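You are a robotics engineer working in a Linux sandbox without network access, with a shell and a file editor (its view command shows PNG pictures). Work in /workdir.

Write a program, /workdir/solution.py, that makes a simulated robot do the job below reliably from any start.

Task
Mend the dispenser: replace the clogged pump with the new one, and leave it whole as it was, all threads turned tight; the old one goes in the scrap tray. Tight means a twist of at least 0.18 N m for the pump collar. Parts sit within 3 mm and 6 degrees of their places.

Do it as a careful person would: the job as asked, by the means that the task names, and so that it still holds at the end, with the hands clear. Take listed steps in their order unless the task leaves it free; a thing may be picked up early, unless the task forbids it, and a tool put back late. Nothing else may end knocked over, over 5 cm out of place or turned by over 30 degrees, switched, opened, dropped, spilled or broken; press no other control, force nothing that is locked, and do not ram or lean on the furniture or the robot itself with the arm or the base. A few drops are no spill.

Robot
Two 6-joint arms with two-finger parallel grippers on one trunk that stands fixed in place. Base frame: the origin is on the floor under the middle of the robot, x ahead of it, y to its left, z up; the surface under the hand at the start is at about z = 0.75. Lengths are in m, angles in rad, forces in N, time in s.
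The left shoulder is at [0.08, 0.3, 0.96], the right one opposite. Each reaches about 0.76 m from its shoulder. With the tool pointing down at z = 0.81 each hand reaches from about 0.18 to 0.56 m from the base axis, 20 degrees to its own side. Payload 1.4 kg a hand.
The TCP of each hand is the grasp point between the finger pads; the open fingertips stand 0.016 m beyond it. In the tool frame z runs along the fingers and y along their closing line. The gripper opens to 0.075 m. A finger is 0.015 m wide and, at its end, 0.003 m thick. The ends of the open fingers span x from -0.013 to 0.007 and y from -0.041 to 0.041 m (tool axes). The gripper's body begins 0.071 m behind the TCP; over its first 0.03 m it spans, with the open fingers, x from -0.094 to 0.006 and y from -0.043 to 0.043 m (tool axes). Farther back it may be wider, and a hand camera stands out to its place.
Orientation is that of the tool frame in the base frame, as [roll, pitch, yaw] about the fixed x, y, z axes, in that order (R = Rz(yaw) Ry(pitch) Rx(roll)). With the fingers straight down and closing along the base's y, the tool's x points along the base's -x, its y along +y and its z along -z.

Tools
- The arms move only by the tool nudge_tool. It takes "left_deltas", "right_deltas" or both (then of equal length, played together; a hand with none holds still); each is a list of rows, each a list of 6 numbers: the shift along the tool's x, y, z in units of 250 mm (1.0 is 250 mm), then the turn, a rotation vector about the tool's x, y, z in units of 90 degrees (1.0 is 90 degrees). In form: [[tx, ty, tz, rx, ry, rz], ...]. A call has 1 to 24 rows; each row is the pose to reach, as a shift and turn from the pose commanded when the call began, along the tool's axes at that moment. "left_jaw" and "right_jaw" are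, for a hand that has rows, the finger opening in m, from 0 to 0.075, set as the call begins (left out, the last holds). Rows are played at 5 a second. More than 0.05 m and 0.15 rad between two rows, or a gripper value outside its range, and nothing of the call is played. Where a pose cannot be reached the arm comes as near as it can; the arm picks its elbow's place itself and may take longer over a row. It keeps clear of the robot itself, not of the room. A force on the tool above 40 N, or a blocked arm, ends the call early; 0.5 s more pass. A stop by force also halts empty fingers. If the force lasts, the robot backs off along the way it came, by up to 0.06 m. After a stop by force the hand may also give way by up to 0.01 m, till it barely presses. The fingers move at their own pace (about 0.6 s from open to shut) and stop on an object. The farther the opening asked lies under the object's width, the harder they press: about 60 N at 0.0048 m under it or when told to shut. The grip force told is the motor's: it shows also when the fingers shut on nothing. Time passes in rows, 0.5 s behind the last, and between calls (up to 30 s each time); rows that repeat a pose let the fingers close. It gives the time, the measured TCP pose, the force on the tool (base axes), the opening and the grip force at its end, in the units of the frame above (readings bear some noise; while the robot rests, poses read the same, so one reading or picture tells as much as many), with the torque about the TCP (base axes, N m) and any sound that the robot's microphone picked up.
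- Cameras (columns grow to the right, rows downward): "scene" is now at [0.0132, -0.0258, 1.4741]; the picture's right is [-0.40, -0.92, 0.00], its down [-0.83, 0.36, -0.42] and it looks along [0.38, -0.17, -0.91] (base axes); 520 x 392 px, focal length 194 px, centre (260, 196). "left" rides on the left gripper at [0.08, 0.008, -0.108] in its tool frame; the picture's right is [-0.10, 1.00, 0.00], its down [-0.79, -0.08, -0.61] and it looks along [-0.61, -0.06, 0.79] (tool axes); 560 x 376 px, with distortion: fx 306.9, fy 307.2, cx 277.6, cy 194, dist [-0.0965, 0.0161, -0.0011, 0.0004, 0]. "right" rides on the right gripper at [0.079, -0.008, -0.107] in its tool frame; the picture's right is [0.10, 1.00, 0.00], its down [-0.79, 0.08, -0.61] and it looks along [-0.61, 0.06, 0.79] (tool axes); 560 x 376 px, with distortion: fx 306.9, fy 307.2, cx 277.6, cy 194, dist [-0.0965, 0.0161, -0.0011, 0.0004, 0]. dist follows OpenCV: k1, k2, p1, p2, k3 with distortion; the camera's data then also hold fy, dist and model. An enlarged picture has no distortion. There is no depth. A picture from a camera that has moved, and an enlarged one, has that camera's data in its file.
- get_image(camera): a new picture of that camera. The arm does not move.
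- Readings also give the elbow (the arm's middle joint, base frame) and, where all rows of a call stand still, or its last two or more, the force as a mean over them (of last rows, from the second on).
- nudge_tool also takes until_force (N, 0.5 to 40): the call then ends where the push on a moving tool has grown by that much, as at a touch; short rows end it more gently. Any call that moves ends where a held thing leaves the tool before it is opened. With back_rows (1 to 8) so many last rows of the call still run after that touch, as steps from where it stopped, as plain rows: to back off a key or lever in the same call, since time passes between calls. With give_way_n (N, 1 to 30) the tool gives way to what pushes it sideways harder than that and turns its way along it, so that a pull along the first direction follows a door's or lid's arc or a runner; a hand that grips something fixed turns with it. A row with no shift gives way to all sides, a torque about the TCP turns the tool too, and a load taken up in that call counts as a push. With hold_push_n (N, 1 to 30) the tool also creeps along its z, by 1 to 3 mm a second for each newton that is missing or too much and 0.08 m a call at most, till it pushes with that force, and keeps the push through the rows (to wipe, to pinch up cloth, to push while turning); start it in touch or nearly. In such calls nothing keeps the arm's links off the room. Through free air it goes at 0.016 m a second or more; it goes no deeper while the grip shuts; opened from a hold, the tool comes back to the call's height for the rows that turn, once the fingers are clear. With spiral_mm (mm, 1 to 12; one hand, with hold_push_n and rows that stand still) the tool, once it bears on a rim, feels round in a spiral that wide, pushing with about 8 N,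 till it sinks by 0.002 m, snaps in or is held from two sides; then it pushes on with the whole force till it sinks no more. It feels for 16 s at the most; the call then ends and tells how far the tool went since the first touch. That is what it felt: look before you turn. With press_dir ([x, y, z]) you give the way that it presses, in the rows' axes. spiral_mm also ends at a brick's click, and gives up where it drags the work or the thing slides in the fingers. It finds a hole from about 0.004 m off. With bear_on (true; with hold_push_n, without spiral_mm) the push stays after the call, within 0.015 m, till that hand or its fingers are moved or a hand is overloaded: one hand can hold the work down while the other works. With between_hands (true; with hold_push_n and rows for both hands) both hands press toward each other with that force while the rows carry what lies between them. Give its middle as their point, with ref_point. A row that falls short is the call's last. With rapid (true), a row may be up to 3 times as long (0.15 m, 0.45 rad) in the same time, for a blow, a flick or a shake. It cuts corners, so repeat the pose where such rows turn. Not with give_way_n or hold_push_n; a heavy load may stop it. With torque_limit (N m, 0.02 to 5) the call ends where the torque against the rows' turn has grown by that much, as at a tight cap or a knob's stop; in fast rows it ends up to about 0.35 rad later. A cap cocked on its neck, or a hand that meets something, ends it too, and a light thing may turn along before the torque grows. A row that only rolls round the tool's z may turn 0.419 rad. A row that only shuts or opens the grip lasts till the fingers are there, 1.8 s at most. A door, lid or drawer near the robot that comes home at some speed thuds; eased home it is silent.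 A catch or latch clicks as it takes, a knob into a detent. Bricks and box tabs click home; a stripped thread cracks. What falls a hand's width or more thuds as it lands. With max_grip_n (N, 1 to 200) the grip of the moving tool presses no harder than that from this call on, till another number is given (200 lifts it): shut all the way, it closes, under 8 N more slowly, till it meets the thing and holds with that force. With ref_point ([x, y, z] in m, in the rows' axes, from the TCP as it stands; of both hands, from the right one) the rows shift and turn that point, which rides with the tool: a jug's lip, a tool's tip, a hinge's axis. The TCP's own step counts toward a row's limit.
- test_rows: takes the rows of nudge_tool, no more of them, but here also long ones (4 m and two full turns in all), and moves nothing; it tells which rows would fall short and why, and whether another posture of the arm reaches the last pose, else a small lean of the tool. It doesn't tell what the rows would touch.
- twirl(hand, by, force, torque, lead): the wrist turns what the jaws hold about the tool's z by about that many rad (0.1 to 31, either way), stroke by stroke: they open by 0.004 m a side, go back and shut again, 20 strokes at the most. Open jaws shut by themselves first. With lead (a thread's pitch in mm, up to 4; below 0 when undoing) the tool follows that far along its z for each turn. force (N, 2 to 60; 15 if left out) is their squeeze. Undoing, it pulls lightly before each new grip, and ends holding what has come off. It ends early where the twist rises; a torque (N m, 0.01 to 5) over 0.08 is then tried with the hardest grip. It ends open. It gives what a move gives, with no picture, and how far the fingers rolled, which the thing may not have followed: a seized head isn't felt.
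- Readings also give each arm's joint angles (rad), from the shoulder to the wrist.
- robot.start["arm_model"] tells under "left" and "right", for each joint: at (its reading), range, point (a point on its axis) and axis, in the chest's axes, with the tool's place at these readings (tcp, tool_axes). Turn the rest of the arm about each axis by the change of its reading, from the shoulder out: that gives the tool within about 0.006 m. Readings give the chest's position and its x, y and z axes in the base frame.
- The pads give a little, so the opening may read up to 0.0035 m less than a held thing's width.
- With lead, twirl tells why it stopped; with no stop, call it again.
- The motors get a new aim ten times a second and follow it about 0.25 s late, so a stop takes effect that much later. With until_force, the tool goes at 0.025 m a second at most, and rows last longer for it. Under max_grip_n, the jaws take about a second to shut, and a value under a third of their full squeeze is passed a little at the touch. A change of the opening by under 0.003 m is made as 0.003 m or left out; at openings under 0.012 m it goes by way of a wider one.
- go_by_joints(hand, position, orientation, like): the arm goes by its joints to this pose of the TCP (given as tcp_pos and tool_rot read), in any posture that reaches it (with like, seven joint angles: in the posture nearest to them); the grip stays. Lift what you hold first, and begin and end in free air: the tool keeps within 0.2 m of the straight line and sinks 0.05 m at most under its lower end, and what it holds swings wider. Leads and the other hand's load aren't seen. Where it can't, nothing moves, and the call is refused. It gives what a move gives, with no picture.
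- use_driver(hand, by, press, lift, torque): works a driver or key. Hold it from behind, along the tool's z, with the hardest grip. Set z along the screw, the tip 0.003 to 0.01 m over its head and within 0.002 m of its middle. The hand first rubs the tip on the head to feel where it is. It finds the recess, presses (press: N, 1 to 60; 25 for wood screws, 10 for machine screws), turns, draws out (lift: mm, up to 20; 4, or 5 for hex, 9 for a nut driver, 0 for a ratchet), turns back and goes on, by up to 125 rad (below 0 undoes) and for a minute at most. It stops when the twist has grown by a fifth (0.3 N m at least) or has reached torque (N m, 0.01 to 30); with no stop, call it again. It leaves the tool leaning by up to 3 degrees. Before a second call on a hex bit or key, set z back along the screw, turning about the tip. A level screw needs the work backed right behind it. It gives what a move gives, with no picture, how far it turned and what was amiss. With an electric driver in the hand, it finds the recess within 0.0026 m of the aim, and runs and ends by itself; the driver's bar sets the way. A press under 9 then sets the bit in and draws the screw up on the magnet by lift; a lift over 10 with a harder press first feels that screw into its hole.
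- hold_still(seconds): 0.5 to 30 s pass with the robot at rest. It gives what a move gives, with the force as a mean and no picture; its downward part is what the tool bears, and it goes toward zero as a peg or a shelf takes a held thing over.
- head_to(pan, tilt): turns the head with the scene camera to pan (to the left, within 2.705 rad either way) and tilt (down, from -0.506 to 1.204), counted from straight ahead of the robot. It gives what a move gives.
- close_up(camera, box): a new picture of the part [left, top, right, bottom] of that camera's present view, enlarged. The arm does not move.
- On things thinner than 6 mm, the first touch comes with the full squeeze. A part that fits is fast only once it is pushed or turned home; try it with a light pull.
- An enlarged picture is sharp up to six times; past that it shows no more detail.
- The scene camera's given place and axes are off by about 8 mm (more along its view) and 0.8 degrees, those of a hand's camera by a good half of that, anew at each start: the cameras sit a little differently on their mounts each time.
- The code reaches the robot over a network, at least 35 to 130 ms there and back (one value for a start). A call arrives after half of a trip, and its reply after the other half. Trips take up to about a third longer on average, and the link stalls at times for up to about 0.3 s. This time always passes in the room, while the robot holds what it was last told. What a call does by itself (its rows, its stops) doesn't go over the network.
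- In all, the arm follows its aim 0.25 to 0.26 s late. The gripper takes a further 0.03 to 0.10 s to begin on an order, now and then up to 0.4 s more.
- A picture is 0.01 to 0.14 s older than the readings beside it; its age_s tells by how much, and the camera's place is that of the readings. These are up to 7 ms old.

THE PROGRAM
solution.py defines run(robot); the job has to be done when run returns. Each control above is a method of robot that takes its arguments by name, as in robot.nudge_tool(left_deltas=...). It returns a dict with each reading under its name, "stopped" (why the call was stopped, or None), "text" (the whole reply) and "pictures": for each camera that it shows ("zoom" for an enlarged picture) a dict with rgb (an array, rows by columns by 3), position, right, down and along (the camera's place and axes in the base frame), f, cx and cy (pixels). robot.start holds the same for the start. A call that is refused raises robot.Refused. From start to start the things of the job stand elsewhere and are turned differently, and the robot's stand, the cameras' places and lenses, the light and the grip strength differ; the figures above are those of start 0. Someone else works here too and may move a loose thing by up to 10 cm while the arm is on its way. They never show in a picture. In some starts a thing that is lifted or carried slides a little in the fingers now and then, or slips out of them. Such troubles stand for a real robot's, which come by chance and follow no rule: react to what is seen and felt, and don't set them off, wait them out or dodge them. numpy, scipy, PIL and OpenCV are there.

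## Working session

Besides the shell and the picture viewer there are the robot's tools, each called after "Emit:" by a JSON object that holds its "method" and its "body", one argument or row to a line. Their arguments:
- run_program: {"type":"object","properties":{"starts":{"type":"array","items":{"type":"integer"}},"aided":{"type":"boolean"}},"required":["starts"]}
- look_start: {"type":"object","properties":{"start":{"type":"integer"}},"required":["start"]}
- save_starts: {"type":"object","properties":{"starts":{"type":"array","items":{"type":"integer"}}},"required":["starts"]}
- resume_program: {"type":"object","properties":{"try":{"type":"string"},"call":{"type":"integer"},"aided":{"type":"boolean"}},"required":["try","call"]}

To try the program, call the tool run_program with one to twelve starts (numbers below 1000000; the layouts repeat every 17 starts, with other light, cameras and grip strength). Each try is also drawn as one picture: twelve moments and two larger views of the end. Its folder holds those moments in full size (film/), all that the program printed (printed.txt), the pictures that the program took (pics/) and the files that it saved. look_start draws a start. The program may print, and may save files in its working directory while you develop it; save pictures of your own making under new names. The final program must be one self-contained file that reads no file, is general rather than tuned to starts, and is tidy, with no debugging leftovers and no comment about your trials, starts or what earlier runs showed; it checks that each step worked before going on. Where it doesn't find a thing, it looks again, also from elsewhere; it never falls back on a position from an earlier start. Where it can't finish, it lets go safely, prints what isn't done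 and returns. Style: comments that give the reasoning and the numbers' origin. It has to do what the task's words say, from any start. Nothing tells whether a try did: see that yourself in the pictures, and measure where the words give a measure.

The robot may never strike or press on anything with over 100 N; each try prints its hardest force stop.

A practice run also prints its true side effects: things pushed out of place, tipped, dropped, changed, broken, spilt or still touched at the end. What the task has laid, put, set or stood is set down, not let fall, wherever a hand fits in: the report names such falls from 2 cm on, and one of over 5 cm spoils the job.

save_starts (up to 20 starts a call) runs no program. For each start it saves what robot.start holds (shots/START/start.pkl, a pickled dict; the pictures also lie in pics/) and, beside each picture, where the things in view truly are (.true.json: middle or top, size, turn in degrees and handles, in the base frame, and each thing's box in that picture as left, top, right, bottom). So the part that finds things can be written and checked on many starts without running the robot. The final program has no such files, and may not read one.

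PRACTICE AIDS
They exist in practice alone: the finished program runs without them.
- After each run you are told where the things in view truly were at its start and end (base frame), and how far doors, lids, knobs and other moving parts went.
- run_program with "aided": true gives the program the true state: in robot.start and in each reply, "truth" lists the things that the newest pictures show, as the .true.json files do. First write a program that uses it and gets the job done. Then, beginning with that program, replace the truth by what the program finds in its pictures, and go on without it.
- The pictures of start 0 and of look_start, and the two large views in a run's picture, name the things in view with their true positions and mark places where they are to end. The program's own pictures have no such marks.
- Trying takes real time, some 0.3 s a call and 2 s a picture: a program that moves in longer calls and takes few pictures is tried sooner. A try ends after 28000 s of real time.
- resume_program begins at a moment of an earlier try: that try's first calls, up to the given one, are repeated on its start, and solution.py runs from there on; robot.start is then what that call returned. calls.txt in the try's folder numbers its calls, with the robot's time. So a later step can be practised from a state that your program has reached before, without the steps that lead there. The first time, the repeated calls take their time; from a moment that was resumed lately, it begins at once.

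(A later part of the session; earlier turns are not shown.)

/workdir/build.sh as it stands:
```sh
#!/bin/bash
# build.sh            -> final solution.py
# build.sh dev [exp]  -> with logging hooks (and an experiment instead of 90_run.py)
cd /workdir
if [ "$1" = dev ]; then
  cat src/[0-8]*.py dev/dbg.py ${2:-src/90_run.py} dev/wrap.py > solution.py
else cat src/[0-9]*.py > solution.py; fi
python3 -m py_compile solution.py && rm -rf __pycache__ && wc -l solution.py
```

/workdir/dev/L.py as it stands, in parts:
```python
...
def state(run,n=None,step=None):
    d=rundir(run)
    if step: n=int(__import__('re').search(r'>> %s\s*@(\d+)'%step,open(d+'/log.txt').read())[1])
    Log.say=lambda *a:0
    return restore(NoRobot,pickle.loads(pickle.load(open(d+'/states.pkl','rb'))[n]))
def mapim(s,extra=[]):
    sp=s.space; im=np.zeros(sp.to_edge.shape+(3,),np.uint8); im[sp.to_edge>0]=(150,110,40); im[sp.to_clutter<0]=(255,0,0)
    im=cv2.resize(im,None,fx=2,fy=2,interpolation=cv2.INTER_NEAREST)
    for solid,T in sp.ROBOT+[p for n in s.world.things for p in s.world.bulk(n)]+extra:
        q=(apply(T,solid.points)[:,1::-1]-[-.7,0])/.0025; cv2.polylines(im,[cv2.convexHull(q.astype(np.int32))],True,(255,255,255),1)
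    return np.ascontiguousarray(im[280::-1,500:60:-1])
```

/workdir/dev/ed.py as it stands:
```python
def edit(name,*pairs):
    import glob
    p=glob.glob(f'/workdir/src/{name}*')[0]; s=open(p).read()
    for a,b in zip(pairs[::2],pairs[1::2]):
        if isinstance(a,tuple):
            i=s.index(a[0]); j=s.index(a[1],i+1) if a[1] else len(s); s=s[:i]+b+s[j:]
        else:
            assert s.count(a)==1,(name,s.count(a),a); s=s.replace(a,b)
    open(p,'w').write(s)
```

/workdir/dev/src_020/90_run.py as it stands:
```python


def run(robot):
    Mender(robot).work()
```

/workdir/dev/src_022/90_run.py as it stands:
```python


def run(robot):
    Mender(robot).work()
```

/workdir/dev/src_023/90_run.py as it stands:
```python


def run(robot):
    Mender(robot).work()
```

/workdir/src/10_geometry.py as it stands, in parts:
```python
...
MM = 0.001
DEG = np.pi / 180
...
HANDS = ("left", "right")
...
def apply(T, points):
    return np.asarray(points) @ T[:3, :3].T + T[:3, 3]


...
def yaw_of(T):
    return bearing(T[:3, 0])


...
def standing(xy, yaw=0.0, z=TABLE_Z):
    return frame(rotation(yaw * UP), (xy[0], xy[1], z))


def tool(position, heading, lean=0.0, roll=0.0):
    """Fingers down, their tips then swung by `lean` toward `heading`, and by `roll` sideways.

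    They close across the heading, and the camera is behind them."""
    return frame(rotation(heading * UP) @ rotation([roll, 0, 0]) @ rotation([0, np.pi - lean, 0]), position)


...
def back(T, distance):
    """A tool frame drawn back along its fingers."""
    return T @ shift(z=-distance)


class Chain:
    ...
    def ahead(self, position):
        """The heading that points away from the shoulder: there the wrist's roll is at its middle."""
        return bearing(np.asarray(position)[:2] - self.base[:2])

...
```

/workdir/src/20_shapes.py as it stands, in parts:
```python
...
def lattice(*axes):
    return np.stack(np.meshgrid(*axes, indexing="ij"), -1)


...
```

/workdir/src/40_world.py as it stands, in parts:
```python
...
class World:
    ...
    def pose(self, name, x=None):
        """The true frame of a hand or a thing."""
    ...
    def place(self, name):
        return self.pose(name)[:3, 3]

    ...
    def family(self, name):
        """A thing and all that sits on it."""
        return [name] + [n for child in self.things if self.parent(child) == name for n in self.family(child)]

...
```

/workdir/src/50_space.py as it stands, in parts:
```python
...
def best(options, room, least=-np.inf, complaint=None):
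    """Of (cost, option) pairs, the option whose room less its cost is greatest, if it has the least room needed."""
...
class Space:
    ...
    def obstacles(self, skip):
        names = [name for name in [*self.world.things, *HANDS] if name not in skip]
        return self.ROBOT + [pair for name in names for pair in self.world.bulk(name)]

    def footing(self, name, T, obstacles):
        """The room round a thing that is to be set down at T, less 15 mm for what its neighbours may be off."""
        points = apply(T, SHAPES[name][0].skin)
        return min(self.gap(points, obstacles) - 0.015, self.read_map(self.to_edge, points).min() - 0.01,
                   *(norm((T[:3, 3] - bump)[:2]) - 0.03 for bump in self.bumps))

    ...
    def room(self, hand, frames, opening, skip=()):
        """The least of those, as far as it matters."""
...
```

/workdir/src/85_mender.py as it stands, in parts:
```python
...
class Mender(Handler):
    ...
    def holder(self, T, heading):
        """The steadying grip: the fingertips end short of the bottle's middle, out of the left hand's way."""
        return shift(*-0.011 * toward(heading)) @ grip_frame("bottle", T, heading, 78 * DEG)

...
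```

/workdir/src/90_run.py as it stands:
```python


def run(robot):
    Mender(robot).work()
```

```bash
cd /workdir && cat dev/L.py dev/dbg.py dev/wrap.py dev/resume.py dev/sum.sh dev/t.sh; ls runs | tail -30
```

```text
import sys,pickle,json,glob,time,copy
for f in sorted(glob.glob('/workdir/src/[1-8]*.py')): exec(compile(open(f).read(),f,'exec'))
exec(compile(open('/workdir/dev/dbg.py').read(),'dbg.py','exec'))
def load(run): return pickle.load(open(f'/workdir/runs/{run}/log.pkl','rb'))
def rundir(run): return sorted(glob.glob(f'/workdir/runs/{run}*'))[0]
start0=pickle.load(open('/workdir/shots/0/start.pkl','rb'))
def looks(run):
    d=rundir(run); L=pickle.load(open(d+'/looks.pkl','rb'))
    for e in L: e['dir']=d
    return {e['n']:e for e in L[::-1]}
def view_of(e): return View(dict(e['pic'],rgb=cv2.imread(e['dir']+'/pics/'+e['pic']['file'])[...,::-1]))
def world_of(e):
    w=World.__new__(World); w.__dict__.update(copy.deepcopy(e['state']))
    w.chains={h:Chain(start0['arm_model'][h],np.array(start0['chest position'])) for h in HANDS}
    return w
def calls(run): return pickle.load(open(rundir(run)+'/calls.pkl','rb'))
_files={}
def picfile(d,n):
    if d not in _files:
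        C=pickle.load(open(d+'/calls.pkl','rb')); ns=[i+1 for i,c in enumerate(C) if c[0] in('get_image','close_up')]
        F=sorted((f for f in glob.glob(d+'/pics/*.png') if '/000_' not in f),key=lambda f:int(f.split('/')[-1].split('_')[0]))
        if len(F)!=len(ns): print('pics',len(F),'calls',len(ns))
        _files[d]=dict(zip(ns,F))
    return _files[d][n]
def view_of(e): return View(dict(e['pic'],rgb=cv2.imread(picfile(e['dir'],e['n']))[...,::-1]))
class NoRobot:
    class Refused(Exception): pass
def state(run,n=None,step=None):
    d=rundir(run)
    if step: n=int(__import__('re').search(r'>> %s\s*@(\d+)'%step,open(d+'/log.txt').read())[1])
    Log.say=lambda *a:0
    return restore(NoRobot,pickle.loads(pickle.load(open(d+'/states.pkl','rb'))[n]))
def mapim(s,extra=[]):
    sp=s.space; im=np.zeros(sp.to_edge.shape+(3,),np.uint8); im[sp.to_edge>0]=(150,110,40); im[sp.to_clutter<0]=(255,0,0)
    im=cv2.resize(im,None,fx=2,fy=2,interpolation=cv2.INTER_NEAREST)
    for solid,T in sp.ROBOT+[p for n in s.world.things for p in s.world.bulk(n)]+extra:
        q=(apply(T,solid.points)[:,1::-1]-[-.7,0])/.0025; cv2.polylines(im,[cv2.convexHull(q.astype(np.int32))],True,(255,255,255),1)
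    return np.ascontiguousarray(im[280::-1,500:60:-1])
import pickle,copy,sys,traceback
np.set_printoptions(precision=2,suppress=True,linewidth=170)
TN={'bottle':'hand wash dispenser','cover':'dust cover','head':'pump head','collar':'pump collar','old pump':'clogged pump','new pump':'new pump','spares':'green spares tray','scrap':'scrap tray'}
def truth_pose(t): return standing(t['centre'],t['yaw']*DEG,t['foot_top_z'][0])
def drawfit(view,fit,text='',sc=1):
    im=cv2.resize(view.rgb,None,fx=sc,fy=sc,interpolation=cv2.INTER_CUBIC)
    if hasattr(fit,'marks'):
        for u,g in zip(fit.where,fit.good): cv2.circle(im,tuple(int(round(v)) for v in (u+.5)*sc-.5),1,(0,255,0) if g else (255,0,255),-1)
    cv2.putText(im,text,(3,im.shape[0]-6),0,0.42,(255,255,0),1,cv2.LINE_AA)
    return im
def tile(ims,cols,out='/workdir/m.png'):
    h=max(i.shape[0] for i in ims);w=max(i.shape[1] for i in ims)
    W=np.zeros((h*((len(ims)+cols-1)//cols),w*cols,3),np.uint8)
    for k,i in enumerate(ims): W[h*(k//cols):h*(k//cols)+i.shape[0],w*(k%cols):w*(k%cols)+i.shape[1]]=i
    cv2.imwrite(out,W[...,::-1])
_Fit_init=Fit.__init__
def _fi(self,view,bodies,scene,z,*a,**k):
    _Fit_init(self,view,bodies,scene,z,*a,**k)
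    if hasattr(self,'marks'): self.where=self.marks.pixels(scene(self.z)[0])
Fit.__init__=_fi
def shares(fit): return ' '.join('%s %.2f/%d'%(n,fit.share[n],fit.gain[n]) for n in fit.share)
class Log:
    """dev only: logs every call, and world + picture at each match."""
    lines=[]; looks=[]; calls=[]; truth={}; n=0; pic=None; tag=''
    @classmethod
    def say(c,*a):
        c.lines.append(' '.join(str(x) for x in a)); open('log.txt','w').write('\n'.join(c.lines)+'\n')
    @classmethod
    def save(c): pickle.dump(c.states,open('states.pkl','wb')); pickle.dump(c.looks,open('looks.pkl','wb')); pickle.dump(c.calls,open('calls.pkl','wb'))
def extra(r): return ' | '.join(l for l in r['text'].split('\n') if l.strip() and not any(l.startswith(k) for k in('t:','left_','right_','chest','head pan','left joints','right joints','truth')))[:400]
if 'Rig' in globals():
    _call=Rig.call
    def _c(self,name,**kw):
        r=_call(self,name,**kw); Log.n+=1
        Log.calls.append((name,kw,{a:b for a,b in r.items() if a not in('pictures','arm_model')}))
        if r.get('truth'):
            for t in r['truth']: Log.truth[t['name']]=dict(t,n=Log.n)
        for k,p in (r.get('pictures') or {}).items():
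            Log.pic=dict({a:b for a,b in p.items() if a!='rgb'},file='%03d_%s.png'%(Log.n,k))
        if name not in("get_image","close_up","test_rows"):
            h=kw.get('hand') or ('right' if 'right_deltas' in kw else 'left')
            o={k:(np.round(v,3).tolist() if not isinstance(v,(str,bool)) else v) for k,v in kw.items() if 'deltas' not in k and k!='hand'}
            d=kw.get(h+'_deltas')
            if h+'_tcp_pos' in r:
                Log.say(' #%d t%.0f %s %s'%(Log.n,r['t'],name[:5],h[0]),'' if d is None else '%dx%s'%(len(d),np.round(np.array(d[-1])*[250,250,250,90,90,90],1).tolist()),o or '','p',np.round(self.world.place(h)*1e3,1).tolist(),'F',r[h+'_contact_force'],'Mz',r[h+'_moment'][2],'w %.1f g %.0f'%(r[h+'_width']*1e3,r[h+'_grip_force']),extra(r))
        return r
    Rig.call=_c
    _match=World.match
    def _m(self,camera,view,names,*a,**k):
        st={k_:copy.deepcopy(v) for k_,v in self.__dict__.items() if k_ not in('chains','readings')}
        st['readings']={a_:b for a_,b in self.readings.items() if a_ not in('pictures','truth','arm_model','text')}
        if Log.pic and sum(e['n']==Log.n for e in Log.looks[-8:])<6: Log.looks.append(dict(n=Log.n,tag=Log.tag,camera=camera,names=list(names),pic=Log.pic,state=st,truth=dict(Log.truth)))
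        fit,basis=_match(self,camera,view,names,*a,**k)
        if Log.pic: Log.say(' #%d look %s x%.1f z2 %.0f'%(Log.n,camera,view.f/307,fit.z@fit.z),shares(fit))
        return fit,basis
    World.match=_m
def tell(rig,*names):
    for n in names:
        t=Log.truth.get(TN[n]); s='    = %s'%n
        if n in rig.world.things:
            T=rig.world.pose(n); s+=' est %s yaw %.0f tilt %.1f'%(np.round(T[:3,3]*1e3,1).tolist(),yaw_of(T)/DEG,tilt_of(T)/DEG)
        if t: s+=' TRUE(#%d) %s z %s yaw %s tilt %s'%(t['n'],t['centre'],t['foot_top_z'],t['yaw'],t['tilt'])
        Log.say(s)

def state_of(m):
    w={k:v for k,v in m.world.__dict__.items() if k not in('chains','readings')}
    w['chains']={h:c.__dict__ for h,c in m.world.chains.items()}
    w['readings']={a:b for a,b in m.world.readings.items() if a not in('pictures','truth','arm_model','text')}
    own={k:v for k,v in m.__dict__.items() if k not in('robot','world','space','lenses','rise','survey')}
    return dict(world=w,own=own,bumps=m.space.bumps,maps=(m.space.to_edge.astype(np.float16),m.space.to_clutter.astype(np.float16)),lenses={c:(v.f,v.centre,v.size) for c,v in m.lenses.items()},n=Log.n)
def restore(robot,S):
    m=Mender.__new__(Mender); m.robot=robot; m.__dict__.update(S['own']); w=m.world=World.__new__(World); w.__dict__.update(S['world']); w.chains={}
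    for h,d in S['world']['chains'].items(): w.chains[h]=Chain.__new__(Chain); w.chains[h].__dict__.update(d)
    m.space=Space(w); m.space.bumps=list(S.get("bumps",[])); m.space.to_edge,m.space.to_clutter=[a.astype(float) for a in S['maps']]; m.lenses={}
    for c,(f,ce,si) in S['lenses'].items(): v=m.lenses[c]=View.__new__(View); v.f,v.centre,v.size=f,ce,si
    Log.base=S['n']+S.get('base',0)
    return m
Log.states={}; Log.base=0; Log.depth=0
def _step(name):
    f=getattr(Mender,name)
    def g(self,*a,**k):
        if name=='steady' and self.steadied or name=='release' and not self.steadied: return f(self,*a,**k)
        label=name+' '+' '.join(x for x in a if isinstance(x,str))
        Log.say('>>',label,'@%d'%Log.n,'t%.0f'%self.world.readings.get('t',0)); Log.states.setdefault(Log.n,pickle.dumps(dict(state_of(self),base=Log.base)))
        if name=='withdraw': Log.say('!! TROUBLE',sys.exc_info()[1],[(t.name,t.lineno) for t in traceback.extract_tb(sys.exc_info()[2])if t.name not in('g','_c')][2:])
        r=f(self,*a,**k)
        if name in('survey',): tell(self,'bottle','spares','scrap')
        if name in('carry_bottle','steady'): tell(self,'bottle')
        if name in('check_seat','take_off','repark'): tell(self,a[0])
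        if name=='locate': tell(self,a[2])
        if name=='find_nozzle': tell(self,'head','bottle')
        return r
    setattr(Mender,name,g)
if 'Mender' in globals():
    for _n in('survey','carry_bottle','steady','take_off','park','scrap_old_pump','put_on','screw_on','release','fetch','way_on','withdraw','check_seat','set_down','unscrew','find_nozzle','aim_nozzle','make_room','repark','let_go','locate'):
        if hasattr(Mender,_n): _step(_n)

if 'Mender' in globals():
    _put=World.put
    def _p(self,name,parent,T,sigma):
        if sigma is World.SEATED and name in self.things and self.parent(name)=='bottle' and Log.n: Log.say('SEATED',name,untwist(inv(T)@self.between('bottle',name))*[1e3,1e3,1e3,57,57,57])
        _put(self,name,parent,T,sigma)
    World.put=_p
if 'Mender' in globals():
    _lower=Rig.lower
    def _l(self,hand,goal,*a,**k):
        r=_lower(self,hand,goal,*a,**k); Log.say('LOWER %.1f'%(r*1e3)); return r
    Rig.lower=_l
_run=run
def run(robot):
    try: _run(robot)
    except Exception:
        import traceback; Log.say(traceback.format_exc()); print(traceback.format_exc()[-600:])
    finally: Log.save()
# resume.py RUN N [body.py]: dev build that goes on from the state saved at call N of RUN
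import sys,pickle,glob,base64,zlib,subprocess
d=sorted(glob.glob(f'/workdir/runs/{sys.argv[1]}*'))[0]; S=pickle.load(open(d+'/states.pkl','rb'))[int(sys.argv[2])]
body=open(sys.argv[3]).read() if len(sys.argv)>3 else 'def go(m):\n    m.rise=lambda:0; s=m.survey\n    def first(): m.survey=s\n    m.survey=first; m.work()\n'
open('/workdir/dev/_resume.py','w').write(f"\nimport base64,zlib\nSTATE=pickle.loads(zlib.decompress(base64.b64decode({base64.b64encode(zlib.compress(S))!r})))\n{body}\ndef run(robot): go(restore(robot,STATE))\n")
subprocess.run(['/workdir/build.sh','dev','dev/_resume.py']); s=pickle.loads(S); print(d.split('/')[-1],'call',s['n']+s['base'])
#!/bin/bash
# sum.sh RUN : troubles, sounds and seats of all tries of a run
for d in /workdir/runs/$1*; do echo "== $(basename $d) $(grep -c . $d/calls.txt) calls"; grep -E '^!!|heard|Error|stopped|out of reach' $d/log.txt | grep -Ev 'heard: (pop|snap) *$' | sed -e 's/, /,/g; s/\.0,/,/g' | cut -c1-${2:-260} | head -${3:-8}; done
#!/bin/bash
# t.sh RUN FROM TO [width]
/workdir/dev/lg.sh $1 $2 $3 | sed -e 's/ Mz [-0-9.]*//' | cut -c1-${4:-135} | awk '!/look/ || !s[$1]++'
025_start912345
026_start100003
026_start11
026_start12
026_start13
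026_start14
026_start480121
026_start51
026_start52
026_start53
026_start54
026_start55
026_start56
027_start11
028_start11
029_start11
030_start57
030_start58
030_start59
030_start60
030_start61
030_start62
030_start63
030_start64
030_start65
030_start66
030_start67
030_start68
031_start59
032_start8
```

```bash
cd /workdir/dev && cat > /tmp/s8.py <<'E'
from L import *
m=state('030_start59',step='take_off cover'); w=m.world; sp=m.space
print({n:np.round(w.place(n)*1e3) for n in ('bottle','spares','scrap')}, yaw_of(w.pose('spares'))/DEG)
im=mapim(m); cv2.imwrite('/workdir/m.png',cv2.resize(im,None,fx=2,fy=2,interpolation=cv2.INTER_NEAREST)[...,::-1])
fam=w.family('bottle'); obs=sp.obstacles([*fam,*HANDS])
for h in (0,10,20,30,40):
  print('h',h)
  for x in np.arange(.33,.44,.02):
    s='%.2f '%x
    for y in np.arange(-.04,.11,.02):
        T=standing((x,y),h*DEG); ahead=w.chains['left'].ahead(T[:3,3])
        f=sp.footing('bottle',T,obs)
        l=min(sp.room('left',[tool(apply(T,[0,0,z]),ahead+30*DEG,lean*DEG)],.075,[*fam,*HANDS]) for z,lean in ((.19,0),(.27,25)))
        r=sp.room('right',[back(m.holder(T,yaw_of(T)),x_) for x_ in (0,.035)],.075,[*fam,*HANDS])
        s+='%3d/%3d/%3d  '%(f*1e3,l*1e3,r*1e3)
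    print(s)
E
PYTHONPATH=. python3 /tmp/s8.py
```

```text
Traceback (most recent call last):
  File "/tmp/s8.py", line 1, in <module>
    from L import *
  File "/workdir/dev/L.py", line 2, in <module>
    for f in sorted(glob.glob('/workdir/src/[1-8]*.py')): exec(compile(open(f).read(),f,'exec'))
                                                          ~~~~^^^^^^^^^^^^^^^^^^^^^^^^^^^^^^^^^^
  File "/workdir/src/10_geometry.py", line 4, in <module>
    import cv2
ModuleNotFoundError: No module named 'cv2'
```

```bash
cd /workdir/dev && PYTHONPATH=.:$PYTHONPATH python3 /tmp/s8.py
```

```text
{'bottle': array([345., -74., 750.]), 'spares': array([407., 169., 750.]), 'scrap': array([ 341., -362.,  750.])} 33.871050709382544
h 0
0.33  35/-17/-39   35/ -1/-39   35/  6/-39   35/ 11/-39   25/ 16/-39   14/ 20/-39    5/ 23/-39   -3/ 25/-39  
0.35  35/-102/-19   35/-11/-19   35/  0/-19   35/  6/-19   13/ 11/-19    1/ 15/-19   -8/ 19/-19  -17/ 22/-19  
0.37  35/-72/  0   35/-84/  0   35/ -9/  0   26/  0/  0    6/  5/  0   -8/ 10/  0  -20/ 14/  0  -21/ 18/  0  
0.39  35/-119/ 20   35/-78/ 20   35/-90/ 20   24/-13/ 20    6/ -2/ 20   -8/  4/ 20  -21/  8/ 20  -21/ 12/ 13  
0.41  35/-128/ 25   35/-119/ 25   35/-83/ 25   24/-115/ 25    6/-22/ 25   -8/ -4/ 25  -21/  1/ 15  -21/  6/ -1  
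0.43  35/-132/ 25   35/-129/ 25   35/-121/ 25   27/-110/ 25    9/-123/ 25   -2/-40/ 23  -16/ -9/ 10  -21/ -2/ -4  
h 10
0.33  35/-17/-39   35/ -1/-39   35/  6/-39   35/ 11/-39   23/ 16/-39   14/ 20/-39    5/ 23/-39   -2/ 25/-39  
0.35  35/-102/-19   35/-11/-19   35/  0/-19   35/  6/-19   13/ 11/-19    0/ 15/-19   -8/ 19/-19  -17/ 22/-19  
0.37  35/-72/  0   35/-84/  0   35/ -9/  0   22/  0/  0    6/  5/  0   -8/ 10/  0  -20/ 14/  0  -21/ 18/  0  
0.39  35/-119/  9   35/-78/ 17   35/-90/ 20   20/-13/ 20    6/ -2/ 20  -10/  4/ 20  -21/  8/ 20  -21/ 12/ 20  
0.41  35/-128/  9   35/-119/ 18   35/-83/ 25   26/-115/ 25    7/-22/ 25   -6/ -4/ 25  -21/  1/ 14  -21/  6/  3  
0.43  35/-132/ 11   35/-129/ 19   35/-121/ 25   33/-110/ 25   10/-123/ 25   -2/-40/ 25  -16/ -9/ 13  -21/ -2/  2  
h 20
0.33  35/-17/-31   35/ -1/-32   35/  6/-32   35/ 11/-32   24/ 16/-32   16/ 20/-32    6/ 23/-32   -2/ 25/-32  
0.35  35/-102/-26   35/-11/-12   35/  0/-12   35/  6/-12   13/ 11/-12    1/ 15/-12   -6/ 19/-12  -15/ 22/-12  
0.37  35/-72/-17   35/-84/ -7   35/ -9/  2   21/  0/  7    6/  5/  7   -7/ 10/  7  -20/ 14/  7  -21/ 18/  7  
0.39  35/-119/-24   35/-78/ -5   35/-90/  3   17/-13/ 11    3/ -2/ 19  -12/  4/ 25  -21/  8/ 25  -21/ 12/ 25  
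0.41  35/-128/-13   35/-119/ -2   35/-83/  5   23/-115/ 13    7/-22/ 20   -6/ -4/ 25  -20/  1/ 21  -21/  6/ 10  
0.43  35/-132/ -6   35/-129/  1   35/-121/  8   34/-110/ 15   14/-123/ 22   -2/-40/ 25  -14/ -9/ 18  -21/ -2/  6  
h 30
0.33  35/-17/-90   35/ -1/-57   35/  6/-27   35/ 11/-20   27/ 16/-20   16/ 20/-20    7/ 23/-20   -1/ 25/-20  
0.35  35/-102/-74   35/-11/-44   35/  0/-17   35/  6/-12   13/ 11/ -1    4/ 15/  0   -4/ 19/  0  -13/ 22/  0  
0.37  35/-72/-55   35/-84/-30   35/ -9/-31   22/  0/ -7    6/  5/  0   -8/ 10/  8  -18/ 14/ 15  -21/ 18/ 19  
0.39  35/-119/-36   35/-78/-14   35/-90/-18   16/-13/ -4    2/ -2/  2  -12/  4/ 10  -21/  8/ 17  -21/ 12/ 24  
0.41  35/-128/-16   35/-119/-26   35/-83/ -7   20/-115/  0    6/-22/  6   -6/ -4/ 13  -21/  1/ 19  -21/  6/ 17  
0.43  35/-132/-28   35/-129/ -9   35/-121/ -2   30/-110/  3   15/-123/  9    0/-40/ 16  -12/ -9/ 22  -21/ -2/  7  
h 40
0.33  35/-17/-124   35/ -1/-92   35/  6/-62   35/ 11/-34   30/ 16/-37   16/ 20/-10    7/ 23/ -2   -1/ 25/ -2  
0.35  35/-102/-97   35/-11/-70   35/  0/-44   35/  6/-20   16/ 11/-26    6/ 15/ -6   -3/ 19/  0  -13/ 22/  8  
0.37  35/-72/-70   35/-84/-48   35/ -9/-25   21/  0/-36    6/  5/-12   -6/ 10/ -3  -16/ 14/  3  -21/ 18/ 10  
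0.39  35/-119/-44   35/-78/-25   35/-90/-41   16/-13/-19    3/ -2/ -5  -11/  4/  0  -21/  8/  7  -21/ 12/ 14  
0.41  35/-128/-19   35/-119/-38   35/-83/-19   18/-115/ -6    4/-22/  0   -9/ -4/  5  -21/  1/ 11  -21/  6/ 17  
0.43  35/-132/-28   35/-129/-14   35/-121/ -6   27/-110/ -1   13/-123/  4    0/-40/ 10  -12/ -9/ 15  -21/ -2/  8  
```

```bash
cd /workdir/dev && cat > /tmp/e.py <<'E'
from ed import edit
edit('85','for heading in np.arange(20, 55, 7.5) * DEG\n                   for xy in lattice(np.arange(0.33, 0.44, 0.01), np.arange(-0.02, 0.2, 0.015)).reshape(-1, 2)]',
 'for heading in np.arange(12.5, 55, 7.5) * DEG\n                   for xy in lattice(np.arange(0.33, 0.43, 0.01), np.arange(-0.02, 0.2, 0.01)).reshape(-1, 2)]',
 '                if room > 0:\n                    room = min(room, space.room(hand, [pose], 0.075','                if room > -3 * MM:\n                    room = min(room, space.room(hand, [pose], 0.075',
 'best(options, worth, 0, "there is no place where both','best(options, worth, -3 * MM, "there is no place where both')
E
PYTHONPATH=.:$PYTHONPATH python3 /tmp/e.py && python3 spot.py
```

```text
 0 [ 401. -128.] spot [370.  70.] h 28 foot 11 holder 16 carry left [-56.  58.] room 17 21 9s
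16 [359. 157.] spot [370. 150.] h 35 foot 24 holder 25 carry left [-71.  58.] room 25 23 5s
15 [389. 212.] spot [370. 160.] h 35 foot 35 holder 25 carry right [60. 58.] room 12 19 5s
14 [452. 190.] spot [370. 160.] h 35 foot 35 holder 25 carry left [-29.  58.] room 25 24 5s
13 [489.  76.] spot [370. 160.] h 35 foot 35 holder 25 carry left [17. 68.] room 25 25 4s
12 [ 421. -100.] spot [370.  60.] h 28 foot 10 holder 12 carry right [38. 68.] room 17 25 6s
11 [521. 241.] spot [370. 160.] h 35 foot 35 holder 25 carry left [39. 68.] room 25 25 4s
10 [446. 232.] spot [370. 160.] h 35 foot 35 holder 25 carry left [26. 68.] room 25 25 4s
 9 [513. 119.] spot [400. 190.] h 35 foot 25 holder 25 carry left [41. 68.] room 25 25 6s
 8 [345. -74.] spot [350.  70.] h 35 foot 0 holder 3 carry left [-82.  58.] room 25 18 6s
 7 [302. 173.] spot [370. 160.] h 35 foot 35 holder 25 carry right [115.  58.] room 25 19 5s
 6 [411.  54.] spot [370. 160.] h 35 foot 31 holder 25 carry left [-7. 68.] room 25 25 4s
 5 [413. 180.] spot [370. 160.] h 35 foot 35 holder 25 carry left [-38.  58.] room 22 24 5s
 4 [513. 138.] spot [370. 160.] h 35 foot 35 holder 25 carry left [44. 68.] room 25 25 4s
 3 [ 424. -145.] spot [370. 160.] h 35 foot 35 holder 25 carry right [17. 58.] room 22 19 5s
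 2 [447. 164.] spot [370. 160.] h 35 foot 35 holder 25 carry left [19. 68.] room 25 25 4s
 1 [406.  25.] spot [370. 160.] h 35 foot 35 holder 25 carry left [-51.  58.] room 25 24 4s
```

```bash
cd /workdir && ./build.sh dev
```

```text
2243 solution.py
```

Emit:
{"method": "run_program", "body": {
  "starts": [76,80,83,84,85,93,97,75]
}}

```text
start 76: the program ran to its end; ended at 1087 s after 878 calls; force stops 0; side effects: none; picture: runs/033_start76/film.png
truly, at the start (base frame, m): hand wash dispenser middle [0.341, -0.074, 0.81], turned -81.0 degrees; new pump middle [0.409, 0.167, 0.826], turned -57.0 degrees; pump head middle [0.337, -0.074, 0.904], turned -81.0 degrees; pump collar middle [0.341, -0.074, 0.867], turned -81.0 degrees; dust cover middle [0.341, -0.074, 0.884], turned -81.0 degrees; disp scrap top [0.332, -0.357, 0.754], turned -88.0 degrees; scrap tray middle [0.332, -0.357, 0.759], turned -88.0 degrees; green spares tray middle [0.409, 0.167, 0.793], turned -57.0 degrees; crumpled wet wipe middle [0.594, -0.326, 0.762], its own corners [[0.528, -0.287, 0.778], [0.56, -0.363, 0.753], [0.63, -0.38, 0.77], [0.619, -0.283, 0.753]], 54% lying open; pack of wet wipes middle [0.64, -0.442, 0.759]; plastic basket middle [0.673, -0.393, 0.788], turned -90.0 degrees; leaflet middle [0.643, 0.093, 0.883], turned -84.0 degrees; folded wet wipe middle [0.708, -0.32, 0.755], its own corners [[0.675, -0.282, 0.753], [0.674, -0.282, 0.753], [0.675, -0.283, 0.754], [0.676, -0.282, 0.754]], 27% lying open
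truly, at the end (base frame, m): hand wash dispenser middle [0.349, -0.077, 0.81], turned -82.0 degrees; new pump middle [0.349, -0.076, 0.839], turned -88.0 degrees; pump head middle [0.346, -0.077, 0.904], turned -83.0 degrees; pump collar middle [0.349, -0.077, 0.867], turned 71.0 degrees; dust cover middle [0.349, -0.077, 0.884], turned -129.0 degrees; clogged pump middle [0.337, -0.356, 0.764], turned 180.0 degrees; disp scrap top [0.332, -0.357, 0.754], turned -88.0 degrees; scrap tray middle [0.332, -0.357, 0.759], turned -88.0 degrees; green spares tray middle [0.409, 0.167, 0.793], turned -57.0 degrees; crumpled wet wipe middle [0.594, -0.326, 0.762], its own corners [[0.528, -0.287, 0.778], [0.56, -0.363, 0.753], [0.63, -0.38, 0.77], [0.619, -0.283, 0.753]], 54% lying open; fresh wet wipe middle [0.64, -0.441, 0.76], its own corners [[0.564, -0.422, 0.76], [0.565, -0.46, 0.76], [0.715, -0.46, 0.76], [0.714, -0.422, 0.76]], 65% lying open; pack of wet wipes middle [0.64, -0.442, 0.759]
truly, parts that move: spray bottle trigger turns from 0 (shut) to 20 (open) degrees: -0 at the start, -0 to -0 on the way, -0 at the end
the old pump is not to be seen in the scrap tray; looking again
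the collar is not where it was; looking again
the dispenser is mended

start 80: the program ran to its end; ended at 980 s after 800 calls; force stops 0; side effects: none; picture: runs/033_start80/film.png
truly, at the start (base frame, m): hand wash dispenser middle [0.417, -0.098, 0.81], turned -54.0 degrees; new pump middle [0.393, 0.188, 0.826], turned -77.0 degrees; pump head middle [0.413, -0.101, 0.904], turned -54.0 degrees; pump collar middle [0.417, -0.098, 0.867], turned -54.0 degrees; dust cover middle [0.417, -0.098, 0.884], turned -54.0 degrees; clogged pump middle [0.417, -0.098, 0.839], turned -54.0 degrees; disp scrap top [0.377, -0.457, 0.754], turned -99.0 degrees; green spares tray middle [0.393, 0.188, 0.793], turned -77.0 degrees; scrap tray middle [0.377, -0.457, 0.759], turned -99.0 degrees; crumpled wet wipe middle [0.594, -0.326, 0.762], its own corners [[0.528, -0.287, 0.778], [0.56, -0.363, 0.753], [0.63, -0.38, 0.77], [0.619, -0.283, 0.753]], 54% lying open; fresh wet wipe middle [0.64, -0.441, 0.76], its own corners [[0.564, -0.422, 0.76], [0.565, -0.46, 0.76], [0.715, -0.46, 0.76], [0.714, -0.422, 0.76]], 65% lying open; pack of wet wipes middle [0.64, -0.442, 0.759]; plastic basket middle [0.673, -0.393, 0.788], turned -90.0 degrees; folded wet wipe middle [0.708, -0.32, 0.755], its own corners [[0.675, -0.282, 0.753], [0.674, -0.282, 0.753], [0.675, -0.283, 0.754], [0.676, -0.282, 0.754]], 27% lying open; leaflet middle [0.646, 0.023, 0.883], turned -90.0 degrees
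truly, at the end (base frame, m): hand wash dispenser middle [0.429, -0.109, 0.81], turned -56.0 degrees; new pump middle [0.429, -0.108, 0.839], turned -84.0 degrees; pump head middle [0.426, -0.11, 0.904], turned -56.0 degrees; pump collar middle [0.429, -0.109, 0.867], turned -114.0 degrees; dust cover middle [0.429, -0.109, 0.884], turned -36.0 degrees; clogged pump middle [0.379, -0.454, 0.764], turned 168.0 degrees; disp scrap top [0.377, -0.457, 0.754], turned -99.0 degrees; scrap tray middle [0.377, -0.457, 0.759], turned -99.0 degrees; green spares tray middle [0.392, 0.189, 0.793], turned -77.0 degrees; crumpled wet wipe middle [0.594, -0.326, 0.762], its own corners [[0.528, -0.287, 0.778], [0.56, -0.363, 0.753], [0.63, -0.38, 0.77], [0.619, -0.283, 0.753]], 54% lying open
the bottle does not rest on the table; looking again
the dispenser is mended

start 83: the program ran to its end; ended at 927 s after 726 calls; force stops 0; side effects: none; picture: runs/033_start83/film.png
truly, at the start (base frame, m): hand wash dispenser middle [0.394, 0.18, 0.81], turned -31.0 degrees; new pump middle [0.465, 0.445, 0.826], turned -74.0 degrees; pump head middle [0.392, 0.176, 0.904], turned -31.0 degrees; pump collar middle [0.394, 0.18, 0.867], turned -31.0 degrees; dust cover middle [0.394, 0.18, 0.884], turned -31.0 degrees; clogged pump middle [0.394, 0.18, 0.839], turned -31.0 degrees; disp scrap top [0.43, -0.233, 0.754], turned -79.0 degrees; scrap tray middle [0.43, -0.233, 0.759], turned -79.0 degrees; green spares tray middle [0.465, 0.445, 0.793], turned -74.0 degrees; leaflet middle [0.68, 0.179, 0.883], turned -86.0 degrees; fresh wet wipe middle [0.69, -0.241, 0.76], its own corners [[0.614, -0.222, 0.76], [0.615, -0.26, 0.76], [0.765, -0.26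, 0.76], [0.764, -0.222, 0.76]], 65% lying open; pack of wet wipes middle [0.69, -0.242, 0.759]; crumpled wet wipe middle [0.644, -0.126, 0.762], its own corners [[0.578, -0.087, 0.778], [0.61, -0.163, 0.753], [0.68, -0.18, 0.77], [0.669, -0.083, 0.753]], 54% lying open; dish cloth middle [0.593, -0.542, 0.751], its own corners [[0.498, -0.443, 0.751], [0.493, -0.631, 0.751], [0.681, -0.638, 0.751], [0.687, -0.45, 0.751]], 100% lying open; plastic basket middle [0.723, -0.193, 0.788], turned -90.0 degrees; folded wet wipe middle [0.758, -0.12, 0.755], its own corners [[0.725, -0.082, 0.753], [0.724, -0.082, 0.753], [0.725, -0.083, 0.754], [0.726, -0.082, 0.754]], 27% lying open
truly, at the end (base frame, m): hand wash dispenser middle [0.396, 0.187, 0.81], turned -32.0 degrees; new pump middle [0.396, 0.186, 0.839], turned -82.0 degrees; pump head middle [0.394, 0.182, 0.904], turned -32.0 degrees; pump collar middle [0.396, 0.187, 0.867], turned 21.0 degrees; dust cover middle [0.396, 0.187, 0.884], turned -56.0 degrees; clogged pump middle [0.427, -0.233, 0.764], turned -174.0 degrees; disp scrap top [0.43, -0.233, 0.754], turned -79.0 degrees; green spares tray middle [0.465, 0.445, 0.793], turned -74.0 degrees; scrap tray middle [0.43, -0.233, 0.759], turned -79.0 degrees; dish cloth middle [0.593, -0.542, 0.751], its own corners [[0.498, -0.443, 0.751], [0.493, -0.631, 0.751], [0.681, -0.638, 0.751], [0.687, -0.45, 0.751]], 100% lying open
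truly, parts that move: spray bottle trigger turns from 0 (shut) to 20 (open) degrees: -0 at the start, -0 to -0 on the way, -0 at the end
the dispenser is mended

start 84: the program ran to its end; ended at 1014 s after 767 calls; force stops 0; side effects: disp cover is still touched; picture: runs/033_start84/film.png
truly, at the start (base frame, m): hand wash dispenser middle [0.364, 0.158, 0.81], turned -74.0 degrees; new pump middle [0.429, 0.296, 0.826], turned -56.0 degrees; pump head middle [0.36, 0.157, 0.904], turned -74.0 degrees; pump collar middle [0.364, 0.158, 0.867], turned -74.0 degrees; dust cover middle [0.364, 0.158, 0.884], turned -74.0 degrees; clogged pump middle [0.364, 0.158, 0.839], turned -74.0 degrees; disp scrap top [0.381, -0.265, 0.754], turned -72.0 degrees; green spares tray middle [0.429, 0.296, 0.793], turned -56.0 degrees; scrap tray middle [0.381, -0.265, 0.759], turned -72.0 degrees; crumpled wet wipe middle [0.594, -0.276, 0.762], its own corners [[0.528, -0.237, 0.778], [0.56, -0.313, 0.753], [0.63, -0.33, 0.77], [0.619, -0.233, 0.753]], 54% lying open; fresh wet wipe middle [0.64, -0.391, 0.76], its own corners [[0.564, -0.372, 0.76], [0.565, -0.41, 0.76], [0.715, -0.41, 0.76], [0.714, -0.372, 0.76]], 65% lying open; pack of wet wipes middle [0.64, -0.392, 0.759]; leaflet middle [0.624, 0.113, 0.883], turned -90.0 degrees; plastic basket middle [0.673, -0.343, 0.788], turned -90.0 degrees; folded wet wipe middle [0.708, -0.27, 0.755], its own corners [[0.675, -0.232, 0.753], [0.674, -0.232, 0.753], [0.675, -0.233, 0.754], [0.676, -0.232, 0.754]], 27% lying open; dish cloth middle [0.543, -0.692, 0.751], its own corners [[0.448, -0.593, 0.751], [0.443, -0.781, 0.751], [0.631, -0.788, 0.751], [0.637, -0.6, 0.751]], 100% lying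 open
truly, at the end (base frame, m): hand wash dispenser middle [0.365, 0.137, 0.81], turned 36.0 degrees; new pump middle [0.365, 0.138, 0.839], turned -62.0 degrees; pump head middle [0.367, 0.134, 0.904], turned 34.0 degrees; pump collar middle [0.365, 0.137, 0.867], turned -31.0 degrees; dust cover middle [0.176, 0.354, 0.776], turned -177.0 degrees; clogged pump middle [0.381, -0.262, 0.764], turned -153.0 degrees; disp scrap top [0.381, -0.265, 0.754], turned -72.0 degrees; scrap tray middle [0.381, -0.265, 0.759], turned -72.0 degrees; green spares tray middle [0.43, 0.295, 0.793], turned -56.0 degrees; crumpled wet wipe middle [0.594, -0.276, 0.762], its own corners [[0.528, -0.237, 0.778], [0.56, -0.313, 0.753], [0.63, -0.33, 0.77], [0.619, -0.233, 0.753]], 54% lying open; fresh wet wipe middle [0.64, -0.391, 0.76], its own corners [[0.564, -0.372, 0.76], [0.565, -0.41, 0.76], [0.715, -0.41, 0.76], [0.714, -0.372, 0.76]], 65% lying open; pack of wet wipes middle [0.64, -0.392, 0.759]
truly, parts that move: spray bottle trigger turns from 0 (shut) to 20 (open) degrees: -0 at the start, -0 to -0 on the way, -0 at the end
the left hand was stopped: stopped in row 7 (left hand): the held thing left the tool; the commanded pose is now the measured one; looking again
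the cover is not to be seen; looking again
the cover is not to be seen; looking again
the cover is not to be seen; looking again
the cover is not to be seen; looking again
not done: the cover is not fitted

start 85: the program ran to its end; ended at 932 s after 751 calls; force stops 0; side effects: none; picture: runs/033_start85/film.png
truly, at the start (base frame, m): hand wash dispenser middle [0.384, -0.127, 0.81], turned -57.0 degrees; new pump middle [0.422, 0.195, 0.826], turned -82.0 degrees; pump head middle [0.38, -0.129, 0.904], turned -57.0 degrees; pump collar middle [0.384, -0.127, 0.867], turned -57.0 degrees; dust cover middle [0.384, -0.127, 0.884], turned -57.0 degrees; disp scrap top [0.345, -0.354, 0.754], turned -127.0 degrees; green spares tray middle [0.422, 0.195, 0.793], turned -82.0 degrees; scrap tray middle [0.345, -0.354, 0.759], turned -127.0 degrees; crumpled wet wipe middle [0.594, -0.326, 0.762], its own corners [[0.528, -0.287, 0.778], [0.56, -0.363, 0.753], [0.63, -0.38, 0.77], [0.619, -0.283, 0.753]], 54% lying open; pack of wet wipes middle [0.64, -0.442, 0.759]; plastic basket middle [0.673, -0.393, 0.788], turned -90.0 degrees; folded wet wipe middle [0.708, -0.32, 0.755], its own corners [[0.675, -0.282, 0.753], [0.674, -0.282, 0.753], [0.675, -0.283, 0.754], [0.676, -0.282, 0.754]], 27% lying open; leaflet middle [0.634, -0.027, 0.883], turned -85.0 degrees
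truly, at the end (base frame, m): hand wash dispenser middle [0.382, -0.136, 0.81], turned -59.0 degrees; new pump middle [0.382, -0.136, 0.839], turned -101.0 degrees; pump head middle [0.379, -0.138, 0.904], turned -58.0 degrees; pump collar middle [0.382, -0.136, 0.867], turned -125.0 degrees; dust cover middle [0.382, -0.136, 0.884], turned -66.0 degrees; clogged pump middle [0.344, -0.353, 0.764], turned -38.0 degrees; disp scrap top [0.345, -0.354, 0.754], turned -127.0 degrees; scrap tray middle [0.345, -0.354, 0.759], turned -127.0 degrees; green spares tray middle [0.421, 0.195, 0.793], turned -82.0 degrees; crumpled wet wipe middle [0.594, -0.326, 0.762], its own corners [[0.528, -0.287, 0.778], [0.56, -0.363, 0.753], [0.63, -0.38, 0.77], [0.619, -0.283, 0.753]], 54% lying open
the dispenser is mended

start 93: the program ran to its end; ended at 897 s after 739 calls; force stops 0; side effects: none; picture: runs/033_start93/film.png
truly, at the start (base frame, m): hand wash dispenser middle [0.341, -0.074, 0.81], turned -81.0 degrees; new pump middle [0.409, 0.167, 0.826], turned -57.0 degrees; pump head middle [0.337, -0.074, 0.904], turned -81.0 degrees; pump collar middle [0.341, -0.074, 0.867], turned -81.0 degrees; dust cover middle [0.341, -0.074, 0.884], turned -81.0 degrees; disp scrap top [0.332, -0.357, 0.754], turned -88.0 degrees; scrap tray middle [0.332, -0.357, 0.759], turned -88.0 degrees; green spares tray middle [0.409, 0.167, 0.793], turned -57.0 degrees; crumpled wet wipe middle [0.594, -0.326, 0.762], its own corners [[0.528, -0.287, 0.778], [0.56, -0.363, 0.753], [0.63, -0.38, 0.77], [0.619, -0.283, 0.753]], 54% lying open; pack of wet wipes middle [0.64, -0.442, 0.759]; plastic basket middle [0.673, -0.393, 0.788], turned -90.0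 degrees; leaflet middle [0.643, 0.093, 0.883], turned -84.0 degrees; folded wet wipe middle [0.708, -0.32, 0.755], its own corners [[0.675, -0.282, 0.753], [0.674, -0.282, 0.753], [0.675, -0.283, 0.754], [0.676, -0.282, 0.754]], 27% lying open
truly, at the end (base frame, m): hand wash dispenser middle [0.349, -0.075, 0.81], turned -80.0 degrees; new pump middle [0.349, -0.075, 0.839], turned -85.0 degrees; pump head middle [0.345, -0.076, 0.904], turned -82.0 degrees; pump collar middle [0.349, -0.075, 0.867], turned -17.0 degrees; dust cover middle [0.349, -0.075, 0.884], turned -116.0 degrees; clogged pump middle [0.336, -0.355, 0.764], turned 180.0 degrees; disp scrap top [0.332, -0.357, 0.754], turned -88.0 degrees; scrap tray middle [0.332, -0.357, 0.759], turned -88.0 degrees; green spares tray middle [0.409, 0.168, 0.793], turned -57.0 degrees; crumpled wet wipe middle [0.594, -0.326, 0.762], its own corners [[0.528, -0.287, 0.778], [0.56, -0.363, 0.753], [0.63, -0.38, 0.77], [0.619, -0.283, 0.753]], 54% lying open; fresh wet wipe middle [0.64, -0.441, 0.76], its own corners [[0.564, -0.422, 0.76], [0.565, -0.46, 0.76], [0.715, -0.46, 0.76], [0.714, -0.422, 0.76]], 65% lying open; pack of wet wipes middle [0.64, -0.442, 0.759]
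the dispenser is mended

start 97: the program ran to its end; ended at 1010 s after 809 calls; force stops 0; side effects: none; picture: runs/033_start97/film.png
truly, at the start (base frame, m): hand wash dispenser middle [0.417, -0.098, 0.81], turned -54.0 degrees; new pump middle [0.393, 0.188, 0.826], turned -77.0 degrees; pump head middle [0.413, -0.101, 0.904], turned -54.0 degrees; pump collar middle [0.417, -0.098, 0.867], turned -54.0 degrees; dust cover middle [0.417, -0.098, 0.884], turned -54.0 degrees; disp scrap top [0.377, -0.457, 0.754], turned -99.0 degrees; green spares tray middle [0.393, 0.188, 0.793], turned -77.0 degrees; scrap tray middle [0.377, -0.457, 0.759], turned -99.0 degrees; crumpled wet wipe middle [0.594, -0.326, 0.762], its own corners [[0.528, -0.287, 0.778], [0.56, -0.363, 0.753], [0.63, -0.38, 0.77], [0.619, -0.283, 0.753]], 54% lying open; fresh wet wipe middle [0.64, -0.441, 0.76], its own corners [[0.564, -0.422, 0.76], [0.565, -0.46, 0.76], [0.715, -0.46, 0.76], [0.714, -0.422, 0.76]], 65% lying open; pack of wet wipes middle [0.64, -0.442, 0.759]; plastic basket middle [0.673, -0.393, 0.788], turned -90.0 degrees; folded wet wipe middle [0.708, -0.32, 0.755], its own corners [[0.675, -0.282, 0.753], [0.674, -0.282, 0.753], [0.675, -0.283, 0.754], [0.676, -0.282, 0.754]], 27% lying open; leaflet middle [0.646, 0.023, 0.883], turned -90.0 degrees
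truly, at the end (base frame, m): hand wash dispenser middle [0.428, -0.109, 0.81], turned -56.0 degrees; new pump middle [0.429, -0.109, 0.839], turned -75.0 degrees; pump head middle [0.425, -0.112, 0.904], turned -59.0 degrees; pump collar middle [0.428, -0.109, 0.867], turned -9.0 degrees; dust cover middle [0.428, -0.109, 0.884], turned -52.0 degrees; clogged pump middle [0.38, -0.455, 0.764], turned 169.0 degrees; disp scrap top [0.377, -0.457, 0.754], turned -99.0 degrees; scrap tray middle [0.377, -0.457, 0.759], turned -99.0 degrees; green spares tray middle [0.393, 0.189, 0.793], turned -77.0 degrees; crumpled wet wipe middle [0.594, -0.326, 0.762], its own corners [[0.528, -0.287, 0.778], [0.56, -0.363, 0.753], [0.63, -0.38, 0.77], [0.619, -0.283, 0.753]], 54% lying open
the bottle does not rest on the table; looking again
the dispenser is mended

start 75: the program ran to its end; ended at 959 s after 773 calls; force stops 0; side effects: none; picture: runs/033_start75/film.png
truly, at the start (base frame, m): hand wash dispenser middle [0.3, 0.167, 0.81], turned -66.0 degrees; new pump middle [0.397, 0.393, 0.826], turned -59.0 degrees; pump head middle [0.296, 0.165, 0.904], turned -66.0 degrees; pump collar middle [0.3, 0.167, 0.867], turned -66.0 degrees; dust cover middle [0.3, 0.167, 0.884], turned -66.0 degrees; disp scrap top [0.347, -0.179, 0.754], turned -85.0 degrees; green spares tray middle [0.397, 0.393, 0.793], turned -59.0 degrees; scrap tray middle [0.347, -0.179, 0.759], turned -85.0 degrees; leaflet middle [0.648, 0.222, 0.883], turned -92.0 degrees; crumpled wet wipe middle [0.594, -0.176, 0.762], its own corners [[0.528, -0.137, 0.778], [0.56, -0.213, 0.753], [0.63, -0.23, 0.77], [0.619, -0.133, 0.753]], 54% lying open; fresh wet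 wipe middle [0.64, -0.291, 0.76], its own corners [[0.564, -0.272, 0.76], [0.565, -0.31, 0.76], [0.715, -0.31, 0.76], [0.714, -0.272, 0.76]], 65% lying open; pack of wet wipes middle [0.64, -0.292, 0.759]; plastic basket middle [0.673, -0.243, 0.788], turned -90.0 degrees; dish cloth middle [0.543, -0.592, 0.751], its own corners [[0.448, -0.493, 0.751], [0.443, -0.681, 0.751], [0.631, -0.688, 0.751], [0.637, -0.5, 0.751]], 100% lying open; folded wet wipe middle [0.708, -0.17, 0.755], its own corners [[0.675, -0.132, 0.753], [0.674, -0.132, 0.753], [0.675, -0.133, 0.754], [0.676, -0.132, 0.754]], 27% lying open; elbow rub bottle middle [0.801, 0.171, 0.815], turned -94.0 degrees
truly, at the end (base frame, m): hand wash dispenser middle [0.301, 0.168, 0.81], turned -66.0 degrees; new pump middle [0.302, 0.168, 0.839], turned 0.0 degrees; pump head middle [0.298, 0.167, 0.904], turned -65.0 degrees; pump collar middle [0.301, 0.168, 0.867], turned -13.0 degrees; dust cover middle [0.301, 0.168, 0.884], turned -114.0 degrees; clogged pump middle [0.341, -0.183, 0.764], turned -169.0 degrees; disp scrap top [0.347, -0.179, 0.754], turned -85.0 degrees; green spares tray middle [0.396, 0.393, 0.793], turned -59.0 degrees; scrap tray middle [0.347, -0.179, 0.759], turned -85.0 degrees; dish cloth middle [0.543, -0.592, 0.751], its own corners [[0.448, -0.493, 0.751], [0.443, -0.681, 0.751], [0.631, -0.688, 0.751], [0.637, -0.5, 0.751]], 100% lying open
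truly, parts that move: spray bottle trigger turns from 0 (shut) to 20 (open) degrees: -0 at the start, -0 to -0 on the way, -0 at the end; foot talc flip lid turns from 0 (shut) to 150 (open) degrees: -0 at the start, -0 to -0 on the way, -0 at the end
the head is not where it was; looking again
the dispenser is mended
```

```bash
cd /workdir && dev/sum.sh 033 300 6; grep -n -E 'LOWER|>> (set_down|carry|withdraw)|= (bottle|spares)' runs/033_start80/log.txt | head -20
```

```text
== 033_start75 773 calls
!! TROUBLE the head is not where it was [('put_on',2020),('fetch',1975),('find_nozzle',1791),('must_see',1258)]
== 033_start76 878 calls
!! TROUBLE the old pump is not to be seen in the scrap tray [('scrap_old_pump',1890)]
!! TROUBLE the collar is not where it was [('put_on',2020),('fetch',1976),('pick',1940),('take',1454),('must_see',1258)]
== 033_start80 800 calls
!! TROUBLE the bottle does not rest on the table [('take_off',1802),('steady',1753),('carry_to',1739),('carry_bottle',1734),('set_down',1543)]
== 033_start83 726 calls
== 033_start84 767 calls
 #670 t871 nudge l 17x[-158.3,-177.1,-127.4,1.4,2.2,13.7]  p [294.4,315.1,1003.4] F [1.4,-0.1,0.7] Mz -0.04 w 6.7 g 0 heard: thud | stopped in row 7 (left hand): the held thing left the tool; the commanded pose is now the measured one
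!! TROUBLE the left hand was stopped: stopped in row 7 (left hand): the held thing left the tool; the commanded pose is now the measured one [('put_on',2032),('bring',1520),('travel',1166),('move',1132),('play',1112)]
!! TROUBLE the cover is not to be seen []
!! TROUBLE the cover is not to be seen []
!! TROUBLE the cover is not to be seen []
!! TROUBLE the cover is not to be seen []
== 033_start85 751 calls
== 033_start93 739 calls
== 033_start97 809 calls
!! TROUBLE the bottle does not rest on the table [('take_off',1802),('steady',1753),('carry_to',1739),('carry_bottle',1734),('set_down',1543)]
46:    = spares est [407.3, 183.9, 750.0] yaw 103 tilt 0.0
66:    = bottle est [427.8, -100.9, 750.0] yaw 36 tilt 0.0
70:    = bottle est [423.8, -102.0, 750.0] yaw 36 tilt 0.0
71:    = spares est [395.6, 185.4, 750.0] yaw 103 tilt 0.0
75:>> carry_bottle  @19 t36
91:>> set_down right @34 t63
106:LOWER 10.1
107:>> withdraw  @48 t80
111:>> set_down right @49 t80
126:LOWER 1.9
144:    = bottle est [308.3, 41.5, 750.0] yaw 74 tilt 0.0
145:    = spares est [405.4, 187.5, 750.0] yaw 103 tilt 0.0
149:>> carry_bottle  @81 t115
165:>> set_down right @96 t141
184:LOWER 0.5
190:    = bottle est [402.3, 72.8, 750.0] yaw 35 tilt 0.0
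208:    = bottle est [401.7, 73.6, 750.0] yaw 35 tilt 0.0
228:>> set_down left @154 t200
238:LOWER -4.1
250:    = bottle est [395.1, 73.8, 750.0] yaw 35 tilt 0.0
```

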